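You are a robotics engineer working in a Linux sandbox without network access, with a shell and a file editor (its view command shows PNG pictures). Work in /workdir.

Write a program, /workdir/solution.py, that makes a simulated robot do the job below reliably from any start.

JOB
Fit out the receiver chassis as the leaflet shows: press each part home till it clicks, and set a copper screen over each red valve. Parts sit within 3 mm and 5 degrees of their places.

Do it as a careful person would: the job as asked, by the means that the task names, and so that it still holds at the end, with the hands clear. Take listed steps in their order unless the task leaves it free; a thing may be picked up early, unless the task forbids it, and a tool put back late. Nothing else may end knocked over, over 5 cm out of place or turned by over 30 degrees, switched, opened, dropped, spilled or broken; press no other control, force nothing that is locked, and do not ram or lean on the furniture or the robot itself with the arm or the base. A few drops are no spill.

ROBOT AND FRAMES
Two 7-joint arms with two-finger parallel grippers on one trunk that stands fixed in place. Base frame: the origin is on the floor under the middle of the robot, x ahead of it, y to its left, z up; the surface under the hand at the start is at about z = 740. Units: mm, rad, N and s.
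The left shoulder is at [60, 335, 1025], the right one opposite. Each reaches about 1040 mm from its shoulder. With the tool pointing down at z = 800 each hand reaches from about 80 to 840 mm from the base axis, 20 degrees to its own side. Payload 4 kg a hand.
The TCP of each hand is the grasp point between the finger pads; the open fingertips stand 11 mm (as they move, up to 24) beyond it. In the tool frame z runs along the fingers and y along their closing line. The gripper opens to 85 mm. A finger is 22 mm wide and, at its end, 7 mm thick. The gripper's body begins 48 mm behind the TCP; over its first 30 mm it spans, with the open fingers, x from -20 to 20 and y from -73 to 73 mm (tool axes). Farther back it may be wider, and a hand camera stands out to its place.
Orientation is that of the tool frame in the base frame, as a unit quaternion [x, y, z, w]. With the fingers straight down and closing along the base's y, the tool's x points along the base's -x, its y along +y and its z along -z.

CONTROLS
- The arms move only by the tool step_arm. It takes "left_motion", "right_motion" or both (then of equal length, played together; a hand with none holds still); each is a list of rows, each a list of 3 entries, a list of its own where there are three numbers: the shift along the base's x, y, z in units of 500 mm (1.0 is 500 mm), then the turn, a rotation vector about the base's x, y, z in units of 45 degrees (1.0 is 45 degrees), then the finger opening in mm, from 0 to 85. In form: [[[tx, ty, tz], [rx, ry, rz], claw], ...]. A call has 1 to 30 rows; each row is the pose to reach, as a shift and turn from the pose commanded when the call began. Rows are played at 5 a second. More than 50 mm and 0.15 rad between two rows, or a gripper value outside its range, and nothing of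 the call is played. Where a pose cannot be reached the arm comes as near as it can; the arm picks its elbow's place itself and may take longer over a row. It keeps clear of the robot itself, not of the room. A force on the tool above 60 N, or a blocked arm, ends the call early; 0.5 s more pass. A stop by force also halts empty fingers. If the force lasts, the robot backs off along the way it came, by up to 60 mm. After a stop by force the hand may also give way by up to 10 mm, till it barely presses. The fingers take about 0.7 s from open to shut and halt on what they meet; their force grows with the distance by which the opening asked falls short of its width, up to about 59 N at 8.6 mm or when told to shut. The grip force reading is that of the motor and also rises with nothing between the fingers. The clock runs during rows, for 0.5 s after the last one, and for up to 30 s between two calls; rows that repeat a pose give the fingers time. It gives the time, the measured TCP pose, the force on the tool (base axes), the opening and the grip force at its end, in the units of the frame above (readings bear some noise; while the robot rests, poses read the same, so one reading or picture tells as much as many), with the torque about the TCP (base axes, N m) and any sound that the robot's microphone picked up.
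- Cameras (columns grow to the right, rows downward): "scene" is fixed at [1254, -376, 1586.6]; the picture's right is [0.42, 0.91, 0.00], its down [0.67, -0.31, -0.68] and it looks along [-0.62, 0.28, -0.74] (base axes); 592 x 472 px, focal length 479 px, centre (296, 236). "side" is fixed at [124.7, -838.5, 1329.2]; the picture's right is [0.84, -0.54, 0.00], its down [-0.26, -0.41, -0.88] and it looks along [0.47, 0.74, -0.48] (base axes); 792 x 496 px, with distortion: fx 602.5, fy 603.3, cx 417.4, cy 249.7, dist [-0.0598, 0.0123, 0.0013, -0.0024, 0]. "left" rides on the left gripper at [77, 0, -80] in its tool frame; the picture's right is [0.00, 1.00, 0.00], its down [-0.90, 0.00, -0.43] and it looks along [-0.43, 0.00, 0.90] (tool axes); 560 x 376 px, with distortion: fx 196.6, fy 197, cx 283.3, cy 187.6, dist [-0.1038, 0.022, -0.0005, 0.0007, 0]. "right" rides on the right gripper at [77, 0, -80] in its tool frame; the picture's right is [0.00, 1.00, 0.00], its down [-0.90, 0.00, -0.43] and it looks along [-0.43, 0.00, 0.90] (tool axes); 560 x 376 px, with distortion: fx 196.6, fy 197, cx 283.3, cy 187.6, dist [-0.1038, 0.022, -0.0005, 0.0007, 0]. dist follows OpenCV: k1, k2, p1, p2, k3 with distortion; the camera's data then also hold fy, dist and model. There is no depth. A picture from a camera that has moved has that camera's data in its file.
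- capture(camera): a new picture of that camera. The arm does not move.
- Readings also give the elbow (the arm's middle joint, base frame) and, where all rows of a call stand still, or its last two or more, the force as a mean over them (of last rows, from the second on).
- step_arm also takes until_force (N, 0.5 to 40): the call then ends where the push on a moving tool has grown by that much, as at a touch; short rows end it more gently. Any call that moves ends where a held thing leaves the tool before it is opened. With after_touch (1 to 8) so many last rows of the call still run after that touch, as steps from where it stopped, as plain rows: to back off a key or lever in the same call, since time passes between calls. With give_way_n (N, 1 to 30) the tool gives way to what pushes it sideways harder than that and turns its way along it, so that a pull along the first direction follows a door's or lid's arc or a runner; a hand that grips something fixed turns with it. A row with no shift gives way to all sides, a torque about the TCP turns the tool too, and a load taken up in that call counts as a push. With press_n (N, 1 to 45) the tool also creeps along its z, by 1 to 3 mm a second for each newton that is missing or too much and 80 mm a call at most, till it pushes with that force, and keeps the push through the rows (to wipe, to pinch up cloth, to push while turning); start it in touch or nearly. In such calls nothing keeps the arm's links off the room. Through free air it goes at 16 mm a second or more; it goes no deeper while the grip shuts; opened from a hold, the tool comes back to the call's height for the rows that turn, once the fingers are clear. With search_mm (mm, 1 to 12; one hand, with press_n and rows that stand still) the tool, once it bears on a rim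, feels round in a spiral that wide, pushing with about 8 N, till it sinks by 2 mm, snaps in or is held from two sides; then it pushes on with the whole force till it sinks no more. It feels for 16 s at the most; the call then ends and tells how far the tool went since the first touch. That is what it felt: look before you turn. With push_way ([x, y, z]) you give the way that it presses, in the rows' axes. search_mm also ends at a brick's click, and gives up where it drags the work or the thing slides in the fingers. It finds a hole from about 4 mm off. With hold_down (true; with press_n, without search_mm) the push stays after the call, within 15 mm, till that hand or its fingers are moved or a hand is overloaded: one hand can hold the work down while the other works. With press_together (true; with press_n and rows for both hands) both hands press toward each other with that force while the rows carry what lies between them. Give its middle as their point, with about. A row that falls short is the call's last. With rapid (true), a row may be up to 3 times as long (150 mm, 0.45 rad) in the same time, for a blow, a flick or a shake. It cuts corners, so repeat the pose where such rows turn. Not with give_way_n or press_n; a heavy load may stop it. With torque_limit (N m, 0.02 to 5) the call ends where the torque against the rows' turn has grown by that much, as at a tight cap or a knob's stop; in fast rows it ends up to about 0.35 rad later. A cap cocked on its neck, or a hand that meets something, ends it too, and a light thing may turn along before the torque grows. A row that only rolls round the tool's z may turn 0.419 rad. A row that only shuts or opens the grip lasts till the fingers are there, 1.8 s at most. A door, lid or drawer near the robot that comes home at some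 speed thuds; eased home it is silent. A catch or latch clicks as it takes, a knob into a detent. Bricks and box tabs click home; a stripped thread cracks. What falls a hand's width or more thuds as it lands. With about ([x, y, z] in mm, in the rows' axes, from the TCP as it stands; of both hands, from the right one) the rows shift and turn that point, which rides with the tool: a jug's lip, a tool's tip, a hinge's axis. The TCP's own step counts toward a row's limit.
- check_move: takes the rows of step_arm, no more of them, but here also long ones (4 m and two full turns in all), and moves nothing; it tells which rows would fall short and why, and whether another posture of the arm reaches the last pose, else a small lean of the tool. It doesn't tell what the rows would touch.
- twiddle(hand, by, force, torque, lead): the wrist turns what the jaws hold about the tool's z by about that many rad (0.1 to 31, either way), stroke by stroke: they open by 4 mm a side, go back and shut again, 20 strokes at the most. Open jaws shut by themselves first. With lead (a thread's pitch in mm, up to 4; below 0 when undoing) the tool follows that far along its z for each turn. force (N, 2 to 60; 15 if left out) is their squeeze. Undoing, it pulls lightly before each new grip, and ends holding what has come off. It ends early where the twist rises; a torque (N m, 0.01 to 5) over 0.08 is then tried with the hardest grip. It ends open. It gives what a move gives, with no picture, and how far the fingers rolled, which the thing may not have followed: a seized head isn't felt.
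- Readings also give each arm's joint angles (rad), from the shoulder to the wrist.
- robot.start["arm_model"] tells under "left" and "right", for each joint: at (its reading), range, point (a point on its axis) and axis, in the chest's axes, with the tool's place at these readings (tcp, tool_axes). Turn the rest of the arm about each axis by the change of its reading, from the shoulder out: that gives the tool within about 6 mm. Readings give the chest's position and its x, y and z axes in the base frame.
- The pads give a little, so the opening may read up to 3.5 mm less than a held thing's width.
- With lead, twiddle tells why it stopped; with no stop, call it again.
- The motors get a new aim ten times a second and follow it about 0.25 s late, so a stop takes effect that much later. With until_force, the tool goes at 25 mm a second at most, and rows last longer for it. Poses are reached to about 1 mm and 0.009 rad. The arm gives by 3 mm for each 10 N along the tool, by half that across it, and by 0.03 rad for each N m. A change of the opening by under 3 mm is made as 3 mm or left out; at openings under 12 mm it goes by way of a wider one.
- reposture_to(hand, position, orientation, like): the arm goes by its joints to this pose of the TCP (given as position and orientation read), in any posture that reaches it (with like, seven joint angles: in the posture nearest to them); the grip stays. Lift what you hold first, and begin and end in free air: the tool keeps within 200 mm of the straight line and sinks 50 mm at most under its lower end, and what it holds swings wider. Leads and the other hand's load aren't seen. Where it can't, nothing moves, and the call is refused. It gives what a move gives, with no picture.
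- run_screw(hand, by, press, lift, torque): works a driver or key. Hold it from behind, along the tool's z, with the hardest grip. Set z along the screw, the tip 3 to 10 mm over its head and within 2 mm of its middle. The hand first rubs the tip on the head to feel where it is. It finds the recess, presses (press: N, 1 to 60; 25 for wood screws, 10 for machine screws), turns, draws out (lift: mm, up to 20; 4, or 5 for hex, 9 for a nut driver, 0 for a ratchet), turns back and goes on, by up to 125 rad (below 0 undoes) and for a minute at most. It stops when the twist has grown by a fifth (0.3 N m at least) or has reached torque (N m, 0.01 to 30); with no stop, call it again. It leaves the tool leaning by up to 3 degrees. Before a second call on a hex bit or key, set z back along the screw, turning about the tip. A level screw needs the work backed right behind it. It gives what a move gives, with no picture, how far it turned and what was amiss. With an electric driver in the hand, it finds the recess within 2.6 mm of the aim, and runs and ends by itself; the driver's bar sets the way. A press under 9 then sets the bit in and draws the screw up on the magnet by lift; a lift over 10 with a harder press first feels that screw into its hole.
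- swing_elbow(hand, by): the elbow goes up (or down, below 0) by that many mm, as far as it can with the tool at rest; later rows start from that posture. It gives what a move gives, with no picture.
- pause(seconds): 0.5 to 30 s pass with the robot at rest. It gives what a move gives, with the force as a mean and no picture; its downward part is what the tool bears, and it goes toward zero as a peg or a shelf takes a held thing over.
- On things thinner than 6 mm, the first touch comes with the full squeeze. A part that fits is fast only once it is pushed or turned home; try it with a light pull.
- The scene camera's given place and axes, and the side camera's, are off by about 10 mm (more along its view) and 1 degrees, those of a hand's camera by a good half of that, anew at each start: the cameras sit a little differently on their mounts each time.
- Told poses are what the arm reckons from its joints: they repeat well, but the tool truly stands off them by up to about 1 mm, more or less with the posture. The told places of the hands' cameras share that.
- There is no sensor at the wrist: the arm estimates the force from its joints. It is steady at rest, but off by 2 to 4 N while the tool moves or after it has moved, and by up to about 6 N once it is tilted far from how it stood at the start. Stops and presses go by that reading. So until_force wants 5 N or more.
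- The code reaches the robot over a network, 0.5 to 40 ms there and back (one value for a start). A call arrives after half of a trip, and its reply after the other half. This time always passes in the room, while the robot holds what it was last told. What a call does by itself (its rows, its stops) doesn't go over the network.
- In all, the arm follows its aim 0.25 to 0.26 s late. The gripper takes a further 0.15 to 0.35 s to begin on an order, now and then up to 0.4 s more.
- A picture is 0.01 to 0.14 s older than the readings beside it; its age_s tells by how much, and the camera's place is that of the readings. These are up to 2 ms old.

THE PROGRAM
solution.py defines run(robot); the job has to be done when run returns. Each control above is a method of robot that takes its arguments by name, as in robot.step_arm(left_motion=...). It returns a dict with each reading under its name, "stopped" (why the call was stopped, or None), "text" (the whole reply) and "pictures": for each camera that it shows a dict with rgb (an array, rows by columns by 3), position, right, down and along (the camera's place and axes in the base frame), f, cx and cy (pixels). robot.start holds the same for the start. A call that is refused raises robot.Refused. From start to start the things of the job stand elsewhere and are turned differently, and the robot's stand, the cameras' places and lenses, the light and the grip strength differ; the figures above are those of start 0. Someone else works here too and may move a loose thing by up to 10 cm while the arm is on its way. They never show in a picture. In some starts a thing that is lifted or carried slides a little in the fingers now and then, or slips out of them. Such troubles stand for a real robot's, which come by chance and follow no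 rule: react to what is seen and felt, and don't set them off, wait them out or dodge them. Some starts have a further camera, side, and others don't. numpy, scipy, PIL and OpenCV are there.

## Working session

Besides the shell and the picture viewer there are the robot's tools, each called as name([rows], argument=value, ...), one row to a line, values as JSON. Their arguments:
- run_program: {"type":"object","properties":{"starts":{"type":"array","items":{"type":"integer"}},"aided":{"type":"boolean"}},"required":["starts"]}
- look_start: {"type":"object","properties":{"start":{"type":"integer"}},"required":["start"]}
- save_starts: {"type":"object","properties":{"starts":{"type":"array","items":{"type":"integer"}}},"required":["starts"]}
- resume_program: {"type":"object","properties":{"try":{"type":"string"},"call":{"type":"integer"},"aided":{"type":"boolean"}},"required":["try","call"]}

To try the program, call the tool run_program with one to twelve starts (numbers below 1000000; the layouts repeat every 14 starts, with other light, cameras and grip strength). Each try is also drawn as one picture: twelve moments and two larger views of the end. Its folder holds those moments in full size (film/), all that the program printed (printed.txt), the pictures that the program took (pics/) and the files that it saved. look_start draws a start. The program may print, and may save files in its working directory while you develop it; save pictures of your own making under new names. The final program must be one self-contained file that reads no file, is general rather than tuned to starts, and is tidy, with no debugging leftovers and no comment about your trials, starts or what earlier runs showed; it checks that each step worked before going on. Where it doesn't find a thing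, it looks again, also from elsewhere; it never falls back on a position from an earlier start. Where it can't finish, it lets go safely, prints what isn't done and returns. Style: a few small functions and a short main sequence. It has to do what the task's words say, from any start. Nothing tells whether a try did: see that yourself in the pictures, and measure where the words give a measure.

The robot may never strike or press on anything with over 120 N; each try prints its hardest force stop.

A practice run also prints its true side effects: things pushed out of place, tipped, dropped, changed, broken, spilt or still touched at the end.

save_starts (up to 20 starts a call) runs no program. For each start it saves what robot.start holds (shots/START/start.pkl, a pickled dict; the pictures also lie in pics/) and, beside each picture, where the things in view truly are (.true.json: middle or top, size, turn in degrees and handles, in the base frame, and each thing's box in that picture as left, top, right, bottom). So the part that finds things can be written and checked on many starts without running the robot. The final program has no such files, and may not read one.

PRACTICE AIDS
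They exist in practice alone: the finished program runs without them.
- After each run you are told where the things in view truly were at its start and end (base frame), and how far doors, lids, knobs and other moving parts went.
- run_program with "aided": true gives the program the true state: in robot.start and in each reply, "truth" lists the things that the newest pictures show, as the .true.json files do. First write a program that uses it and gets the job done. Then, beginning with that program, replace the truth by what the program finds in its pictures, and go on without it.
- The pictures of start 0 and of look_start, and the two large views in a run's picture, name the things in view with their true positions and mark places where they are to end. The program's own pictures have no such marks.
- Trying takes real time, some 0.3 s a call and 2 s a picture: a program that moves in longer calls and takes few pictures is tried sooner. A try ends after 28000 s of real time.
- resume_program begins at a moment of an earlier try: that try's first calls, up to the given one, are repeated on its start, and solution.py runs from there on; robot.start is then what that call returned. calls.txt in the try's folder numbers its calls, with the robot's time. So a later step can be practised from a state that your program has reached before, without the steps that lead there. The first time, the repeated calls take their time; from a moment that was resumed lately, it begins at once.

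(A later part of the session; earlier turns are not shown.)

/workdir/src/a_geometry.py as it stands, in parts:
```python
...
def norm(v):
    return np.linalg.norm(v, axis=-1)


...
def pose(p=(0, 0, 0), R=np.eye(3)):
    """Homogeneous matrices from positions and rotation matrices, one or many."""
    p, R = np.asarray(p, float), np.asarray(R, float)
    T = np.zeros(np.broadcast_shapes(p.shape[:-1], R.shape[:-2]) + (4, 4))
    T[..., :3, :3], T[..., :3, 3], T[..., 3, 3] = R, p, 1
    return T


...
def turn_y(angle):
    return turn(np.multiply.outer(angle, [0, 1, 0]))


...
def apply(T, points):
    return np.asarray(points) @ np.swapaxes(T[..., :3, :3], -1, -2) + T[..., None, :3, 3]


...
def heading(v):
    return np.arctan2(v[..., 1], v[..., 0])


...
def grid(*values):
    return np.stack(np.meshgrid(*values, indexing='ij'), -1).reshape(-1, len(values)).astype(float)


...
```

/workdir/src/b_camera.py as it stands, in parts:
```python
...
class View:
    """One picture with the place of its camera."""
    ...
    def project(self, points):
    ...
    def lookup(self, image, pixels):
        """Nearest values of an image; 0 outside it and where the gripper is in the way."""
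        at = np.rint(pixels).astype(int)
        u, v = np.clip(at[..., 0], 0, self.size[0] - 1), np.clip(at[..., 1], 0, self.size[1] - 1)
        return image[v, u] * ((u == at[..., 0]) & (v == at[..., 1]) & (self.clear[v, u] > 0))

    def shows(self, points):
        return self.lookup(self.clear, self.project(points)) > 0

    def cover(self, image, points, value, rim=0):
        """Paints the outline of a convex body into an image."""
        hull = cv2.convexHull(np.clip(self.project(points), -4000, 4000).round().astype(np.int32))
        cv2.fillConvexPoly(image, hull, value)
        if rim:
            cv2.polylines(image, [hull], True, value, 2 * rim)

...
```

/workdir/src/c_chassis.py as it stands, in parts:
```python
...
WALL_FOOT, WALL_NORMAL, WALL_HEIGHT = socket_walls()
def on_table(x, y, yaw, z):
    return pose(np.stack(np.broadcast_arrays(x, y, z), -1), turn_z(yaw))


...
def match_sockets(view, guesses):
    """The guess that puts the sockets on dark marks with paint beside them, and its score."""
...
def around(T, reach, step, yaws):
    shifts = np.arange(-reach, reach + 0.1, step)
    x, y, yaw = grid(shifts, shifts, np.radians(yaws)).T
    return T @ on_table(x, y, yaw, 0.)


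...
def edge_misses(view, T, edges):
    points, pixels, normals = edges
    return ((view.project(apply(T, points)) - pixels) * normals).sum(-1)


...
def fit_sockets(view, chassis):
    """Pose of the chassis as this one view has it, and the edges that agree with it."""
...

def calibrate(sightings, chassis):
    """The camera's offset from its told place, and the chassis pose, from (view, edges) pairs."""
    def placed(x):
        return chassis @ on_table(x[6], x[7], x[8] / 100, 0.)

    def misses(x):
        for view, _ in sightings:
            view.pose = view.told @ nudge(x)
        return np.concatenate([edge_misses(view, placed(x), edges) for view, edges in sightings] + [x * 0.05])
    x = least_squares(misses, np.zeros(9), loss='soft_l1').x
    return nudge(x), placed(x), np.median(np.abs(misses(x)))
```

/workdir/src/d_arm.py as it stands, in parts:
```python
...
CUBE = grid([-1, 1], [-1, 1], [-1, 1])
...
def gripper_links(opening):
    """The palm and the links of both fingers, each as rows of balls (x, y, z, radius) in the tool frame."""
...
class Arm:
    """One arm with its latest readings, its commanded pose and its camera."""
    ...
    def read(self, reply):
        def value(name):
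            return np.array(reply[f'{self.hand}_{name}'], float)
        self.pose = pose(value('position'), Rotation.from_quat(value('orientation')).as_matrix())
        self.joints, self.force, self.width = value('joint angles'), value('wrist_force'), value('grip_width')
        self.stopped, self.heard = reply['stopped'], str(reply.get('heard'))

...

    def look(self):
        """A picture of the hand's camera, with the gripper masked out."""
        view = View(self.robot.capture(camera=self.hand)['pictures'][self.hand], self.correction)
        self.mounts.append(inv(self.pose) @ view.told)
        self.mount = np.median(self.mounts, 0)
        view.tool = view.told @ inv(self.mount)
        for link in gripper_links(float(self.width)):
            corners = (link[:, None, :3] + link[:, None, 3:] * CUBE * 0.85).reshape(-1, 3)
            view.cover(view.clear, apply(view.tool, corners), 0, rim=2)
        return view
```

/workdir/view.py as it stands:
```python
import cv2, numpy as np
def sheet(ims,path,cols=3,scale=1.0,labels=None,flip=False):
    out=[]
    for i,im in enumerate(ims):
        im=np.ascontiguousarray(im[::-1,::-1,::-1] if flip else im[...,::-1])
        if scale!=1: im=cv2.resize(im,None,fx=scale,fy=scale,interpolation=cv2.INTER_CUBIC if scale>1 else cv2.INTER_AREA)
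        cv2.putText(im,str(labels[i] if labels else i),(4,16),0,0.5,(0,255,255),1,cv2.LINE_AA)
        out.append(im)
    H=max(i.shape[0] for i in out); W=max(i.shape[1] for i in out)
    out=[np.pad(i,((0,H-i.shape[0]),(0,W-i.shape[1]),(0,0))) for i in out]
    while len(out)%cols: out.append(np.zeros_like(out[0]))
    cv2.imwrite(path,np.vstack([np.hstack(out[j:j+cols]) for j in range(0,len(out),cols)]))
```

View /workdir/tmp/a.png

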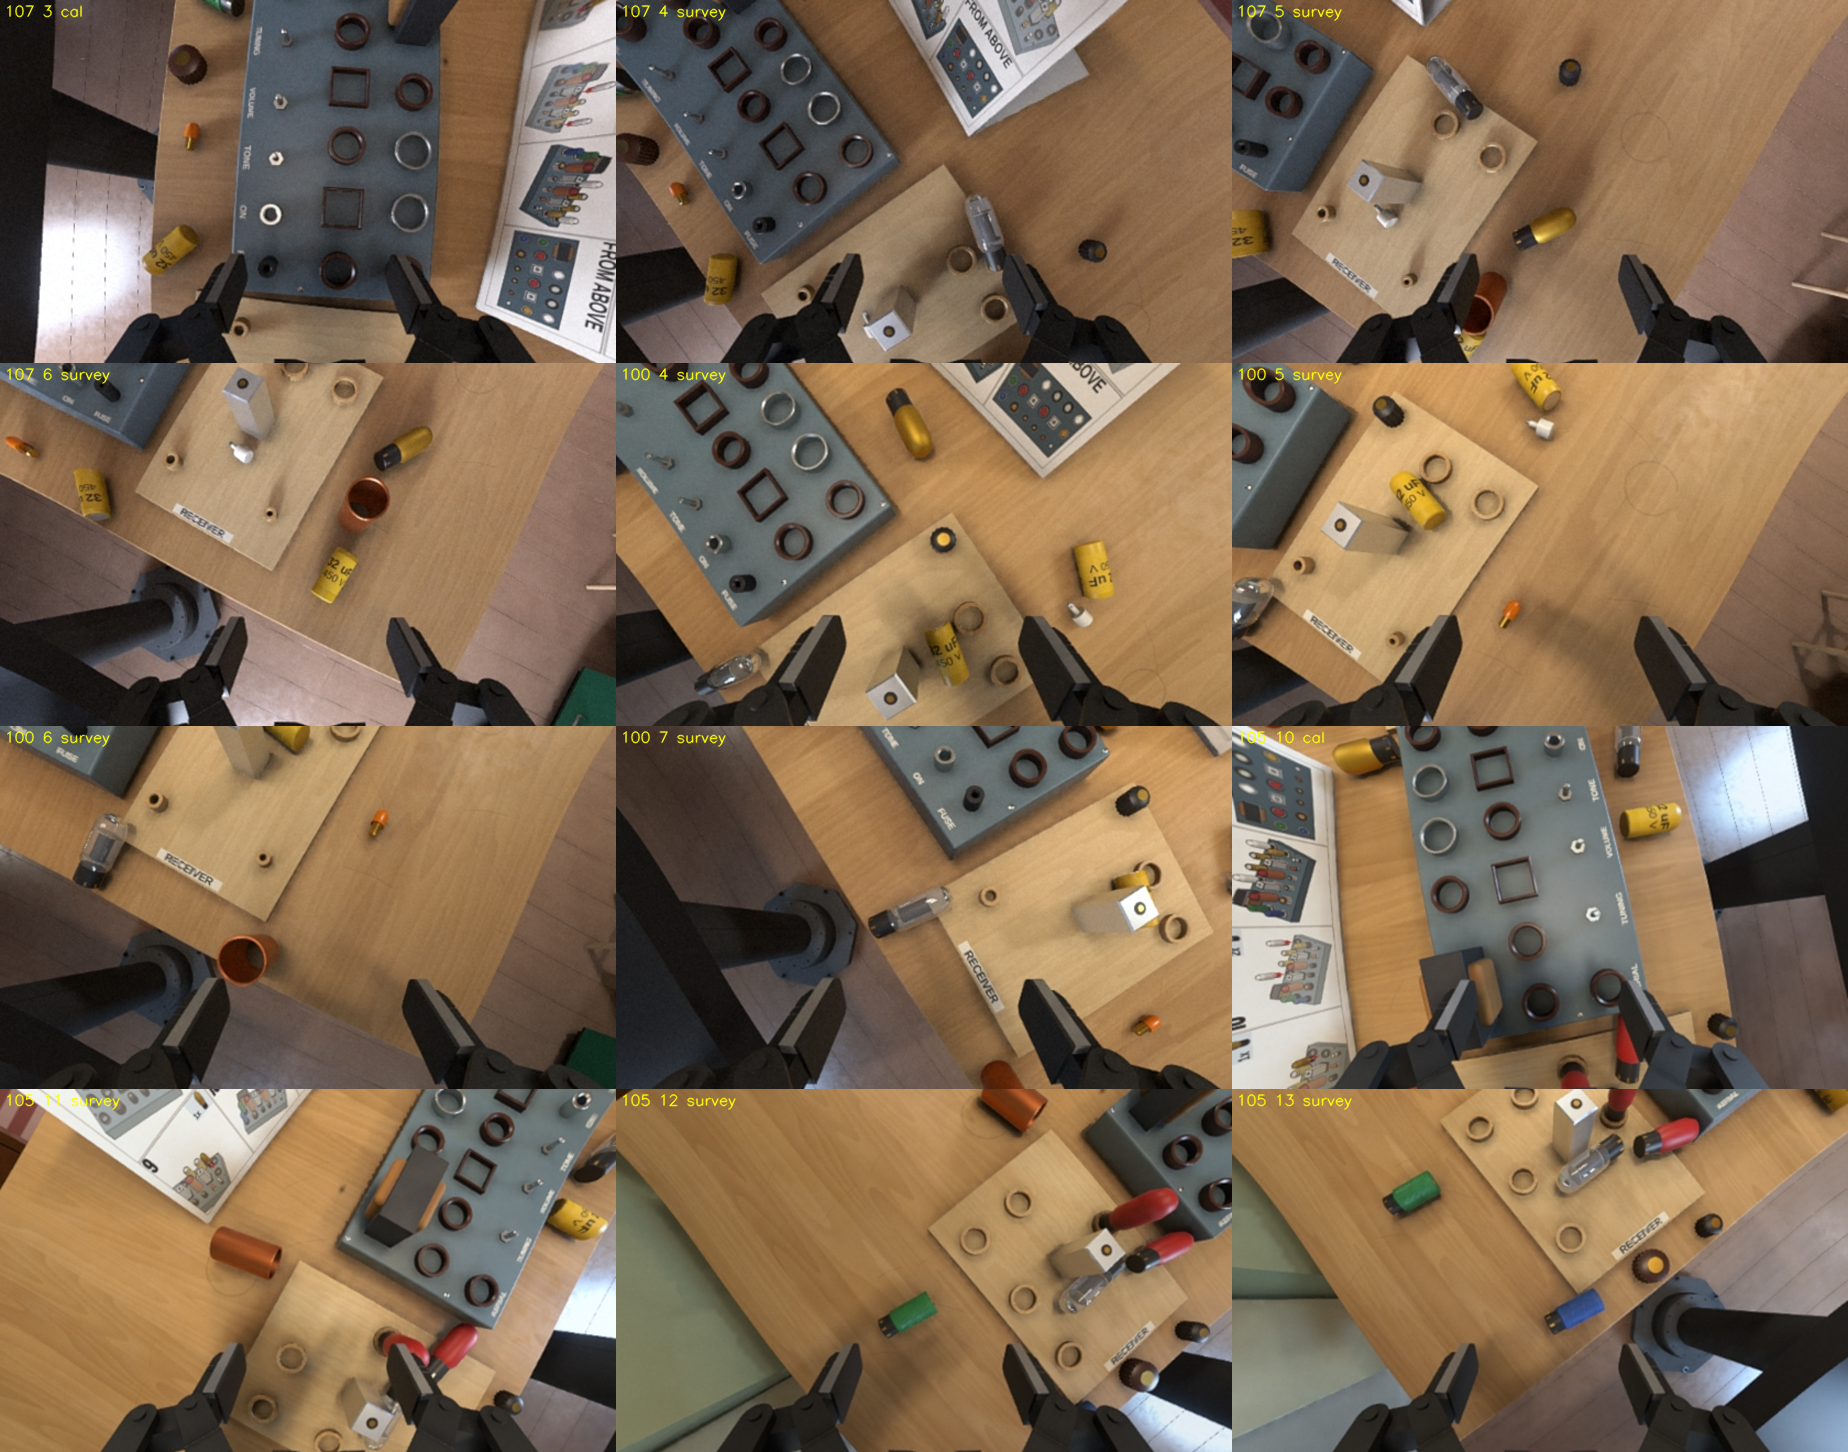

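```bash
cd /workdir; python - <<'E'
s=open('src/c_chassis.py').read()
s=s[:s.index('def calibrate(')]+'''def calibrate(views, chassis):
    """Each hand camera's offset from its told place, and the chassis pose, from all views of the sockets."""
    hands, sightings = sorted({view.hand for view in views}), []
    for view in views:
        if view.shows(apply(chassis, WALL_FOOT)).mean() > 0.4:
            edges = fit_sockets(view, match_sockets(view, around(chassis, 22, 2, [-2, -1, 0, 1, 2]))[0])[1]
            if len(edges[0]) > 100:
                sightings.append((view, edges))

    def unpack(x):
        return dict(zip(hands, map(nudge, x[3:].reshape(-1, 6)))), chassis @ on_table(x[0], x[1], x[2] / 100, 0.)

    def misses(x):
        corrections, placed = unpack(x)
        for view in views:
            view.pose = view.told @ corrections[view.hand]
        return np.concatenate([edge_misses(view, placed, edges) for view, edges in sightings] + [x * 0.05])
    x = least_squares(misses, np.zeros(3 + 6 * len(hands)), loss='soft_l1').x
    return *unpack(x), len(sightings) >= 2 * len(hands) and np.median(np.abs(misses(x))) < 0.8
'''
open('src/c_chassis.py','w').write(s)
s=open('src/d_arm.py').read()
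s=s[:s.index('    def look(self):')]+'''    def look(self):
        """A picture of the hand's camera."""
        view = View(self.robot.capture(camera=self.hand)['pictures'][self.hand], self.correction)
        self.mounts.append(inv(self.pose) @ view.told)
        self.mount = np.median(self.mounts, 0)
        view.hand, view.opening, view.tool = self.hand, float(self.width), view.told @ inv(self.mount)
        return mask_gripper(view)


def mask_gripper(view):
    view.clear[:] = 1
    for link in gripper_links(view.opening):
        corners = (link[:, None, :3] + link[:, None, 3:] * CUBE * 0.75).reshape(-1, 3)
        view.cover(view.clear, apply(view.tool, corners), 0, rim=2)
    return view
'''
open('src/d_arm.py','w').write(s)
E
cat > data.py <<'E'
import sys; sys.path.insert(0,'/workdir/src')
from e_motion import *
import pickle,time,os,json,glob
from view import sheet
np.set_printoptions(suppress=True,precision=2,linewidth=200)
class Fake:
    def __init__(s,r): s.start=dict(r['st'],pictures={r['hand']:r['pic']})
    def capture(s,camera): return s.start
KS=[int(p.split('start')[1].split('/')[0]) for p in sorted(glob.glob('/workdir/runs/00[89]_start*/log.pkl'))]
def load(k):
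    path=glob.glob(f'/workdir/runs/00[89]_start{k}/log.pkl')[0]; D=pickle.load(open(path,'rb'))
    V=[Arm(Fake(r),r['hand']).look() for r in D['log']]
    f=f'/workdir/tmp/cal_{k}.pkl'
    if not os.path.exists(f): pickle.dump(calibrate(V,list(D['cal'].values())[0][1]),open(f,'wb'))
    cor,C,ok=pickle.load(open(f,'rb'))
    for v in V: v.pose=v.told@cor[v.hand]; mask_gripper(v)
    truth={}
    for r in D['log']:
        for t in r['truth']: truth[(t['name'],tuple(t['centre']))]=t
    return V,C,list(truth.values()),cor,ok,D
def mosaic(V,C,z,x=(-260,420),y=(-700,700),res=1.):
    xs,ys=np.arange(x[1],x[0],-res),np.arange(y[1],y[0],-res)
    P=apply(C,grid(xs,ys,[z-784])).reshape(len(xs),len(ys),3); best=np.full(P.shape[:2],1e9); out=np.zeros(P.shape,np.uint8)
    for v in V:
        uv=v.project(P).astype(np.float32); d=np.where(v.lookup(v.clear,uv)>0,norm(P-v.eye),1e9); m=d<best; best[m]=d[m]
        out[m]=np.clip(cv2.remap(v.rgb,uv[...,0],uv[...,1],cv2.INTER_LINEAR),0,255)[m]
    return out
if __name__=='__main__':
    for k in KS:
        t=time.time(); V,C,truth,cor,ok,D=load(k)
        print(k,C[:2,3],np.degrees(heading(C[:3,0])).round(2),ok,[np.r_[c[:3,3],Rotation.from_matrix(c[:3,:3]).as_rotvec()*100] for c in cor.values()],len(truth),round(time.time()-t,1))
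    print(truth[0])
    sheet([mosaic(*load(k)[:2],744,res=1.6) for k in (100,102,105,107,110,111)],'tmp/a.png',2)
E
python data.py
```

```text
100 [642.25 -50.13] -0.02 True [array([ 2.16,  0.67, -8.57, -0.75,  0.39, -0.55]), array([-2.13,  0.12, 14.44, -0.99,  0.02, -0.47])] 16 2.1
101 [692.52   0.27] -0.04 True [array([ -2.76,  -0.1 , -11.21,  -0.2 ,   0.52,  -0.2 ]), array([ 0.1 ,  2.9 , -5.72, -0.06,  0.47,  0.07])] 16 1.8
102 [692.29  49.98] -0.04 True [array([-0.63,  0.83,  7.59,  0.28, -0.64,  0.08]), array([ 4.62,  0.98, -3.28,  0.08,  0.01, -1.06])] 16 1.7
103 [641.12  50.6 ] -0.04 True [array([ 0.57, -4.23,  8.47,  0.8 ,  0.06, -0.16]), array([-3.35,  5.68, -8.83, -0.61,  1.56,  0.68])] 16 2.3
104 [641.83  50.69] 0.09 True [array([ 1.91, -1.48, -1.35, -0.84,  0.97,  0.21]), array([ 3.15, -6.65,  3.98,  0.98, -0.99,  0.05])] 16 1.9
105 [642.77 -50.31] -0.03 True [array([ -2.38,  -5.41, -11.02,   0.21,  -0.83,  -0.22]), array([ 1.29, -1.58,  6.48,  0.11,  0.45,  0.32])] 16 2.2
106 [641.84  50.47] 0.01 True [array([-2.32,  5.27,  2.56,  0.31,  0.45, -1.12]), array([ 2.77, -2.76, -3.35, -1.52, -0.08,  0.48])] 16 1.7
107 [642.61 -50.26] -0.04 True [array([-4.09, -0.67,  0.35, -0.16, -0.21, -0.56]), array([ -2.68,  -3.73, -11.33,   0.59,  -0.51,  -0.61])] 16 1.5
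108 [642.81  50.38] 0.1 True [array([-4.15, -5.31, -6.43,  0.02, -0.18, -0.73]), array([-4.27, -2.79,  1.42, -1.04, -0.53, -0.73])] 16 1.5
109 [641.83  49.21] -0.07 True [array([ 1.5 ,  4.8 ,  6.43, -0.04, -0.14,  1.47]), array([-6.18, -4.51, -6.45, -0.09, -0.14, -0.39])] 16 1.6
110 [418.69 559.92] 45.03 True [array([-2.54, -1.89,  8.46, -0.02, -0.16,  0.42])] 16 0.8
111 [641.77  99.9 ] -0.05 True [array([ 4.73, -5.63, -0.01,  0.79,  0.14,  1.22]), array([ 0.91,  2.11, -1.65,  1.3 ,  1.4 , -0.56])] 16 1.9
{'name': 'copper screen', 'centre': [771.0, 350.0, 785.0], 'size': [42.0, 42.0, 74.0], 'yaw': 141.0, 'tilt': 0, 'foot_top_z': [748.0, 822.0]}
```

View /workdir/tmp/a.png

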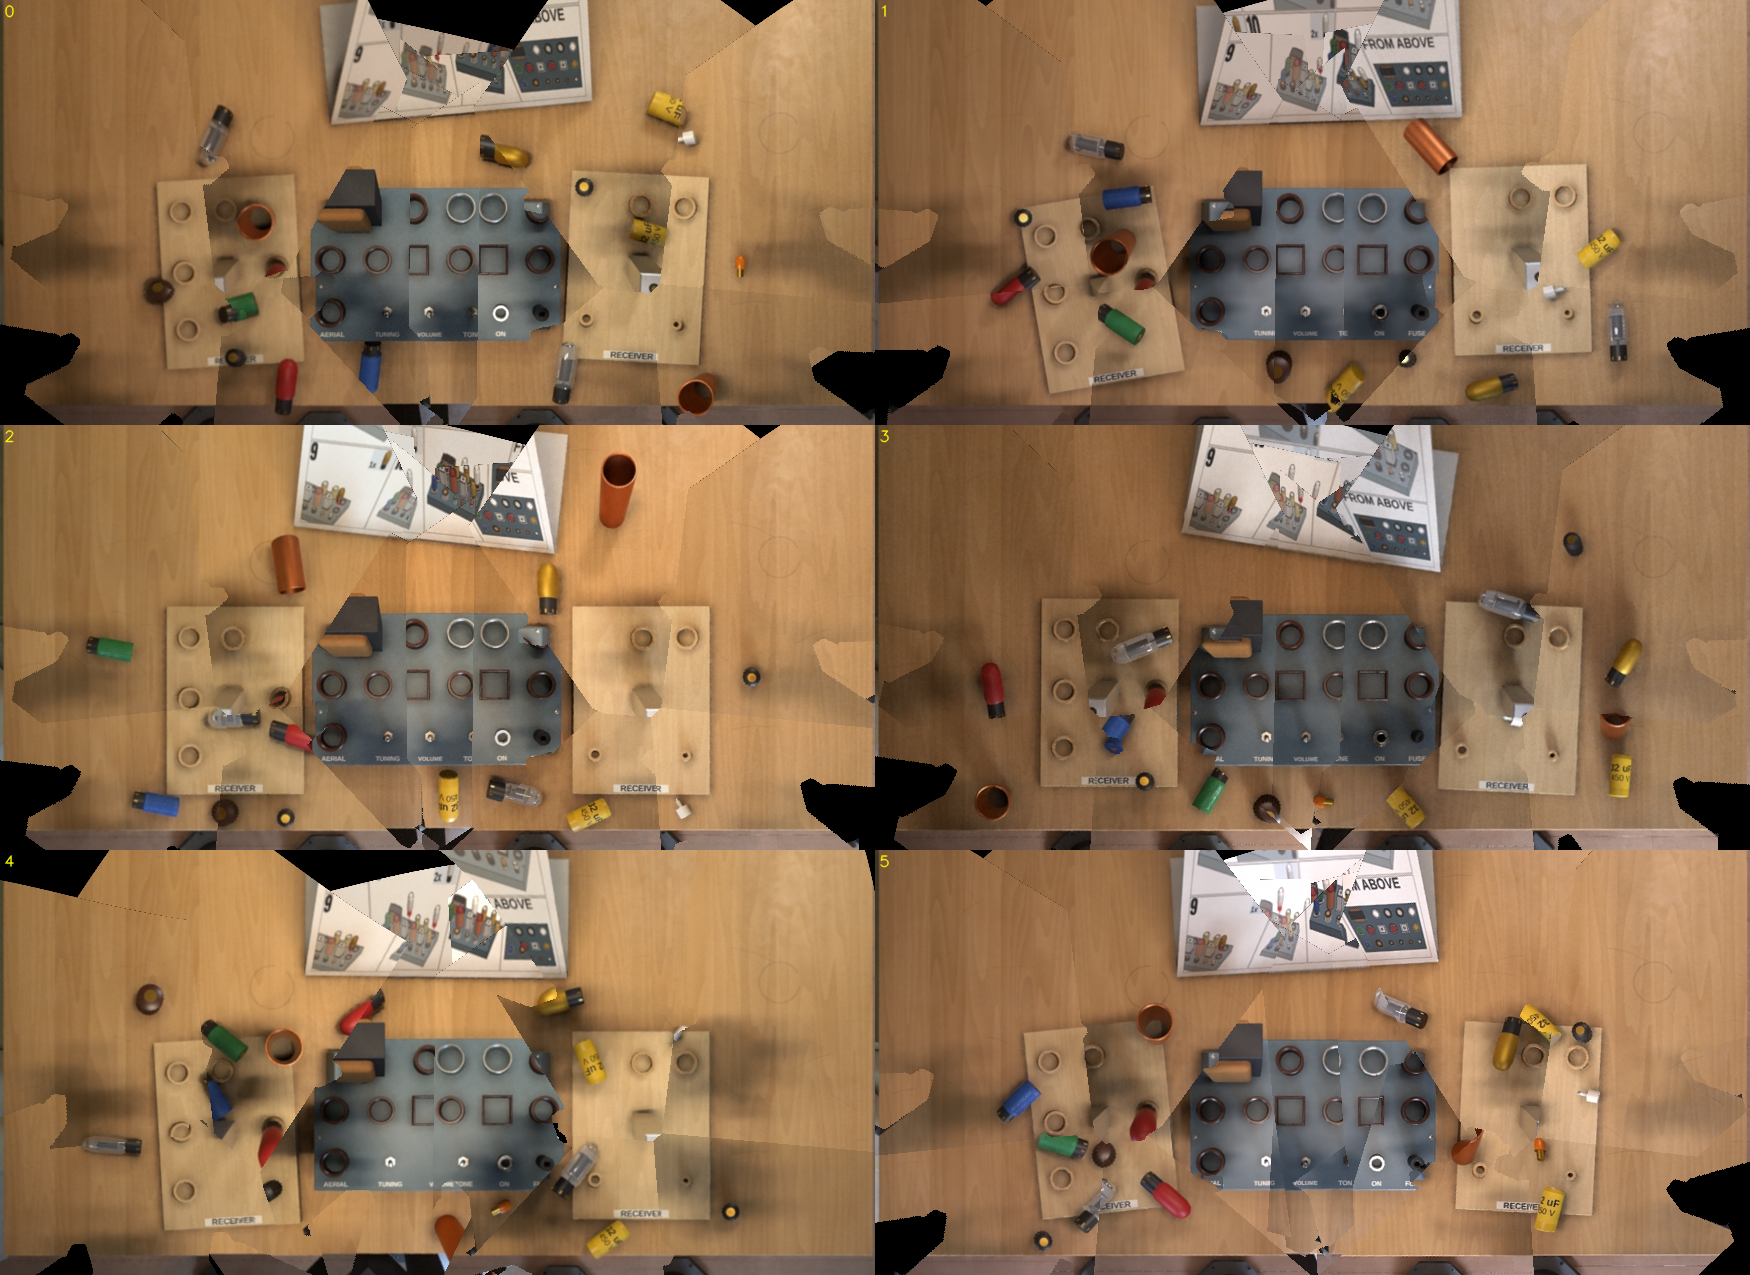

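```bash
cd /workdir; cat > m4.py <<'E'
from data import *
def gridim(V,C,z,x,y,res,step=20):
    im=mosaic(V,C,z,x,y,res); g=im.copy()
    for a in range(int(np.ceil(x[0]/step))*step,x[1],step):
        r=round((x[1]-a)/res); cv2.line(g,(0,r),(g.shape[1],r),(0,255,255)); cv2.putText(im,str(a),(0,r),0,.4,(0,0,255)); cv2.putText(g,str(a),(0,r),0,.4,(0,0,255))
    for a in range(int(np.ceil(y[0]/step))*step,y[1],step):
        c=round((y[1]-a)/res); cv2.line(g,(c,0),(c,g.shape[0]),(0,255,255)); cv2.putText(im,str(a),(c,g.shape[0]-3),0,.4,(0,0,255)); cv2.putText(g,str(a),(c,g.shape[0]-3),0,.4,(0,0,255))
    return cv2.addWeighted(im,.8,g,.2,0)
if __name__=='__main__':
    V,C,*_=load(105)
    sheet([gridim(V,C@pose([-15,325,0]),750,(-160,160),(-125,125),.4),gridim(V,C@pose([-15,-325,0]),752,(-160,160),(-125,125),.4)],'tmp/a.png',2)
    V,C,*_=load(110)
    ims=[]
    for s in(1.0,1.2,1.4,1.7):
        B=C@pose([217,0,-40],turn_y(-np.arctan(s)))
        ims.append(gridim([V[2],V[0],V[3],V[6]],B,784,(-20,200),(-250,250),1.))
    S=pickle.load(open('shots/12/start.pkl','rb'))['pictures']
    ims+=[S['scene']['rgb'],S['side']['rgb'][:472,100:692]]
    sheet(ims,'tmp/b.png',3)
E
python m4.py
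```

```text
(no output)
```

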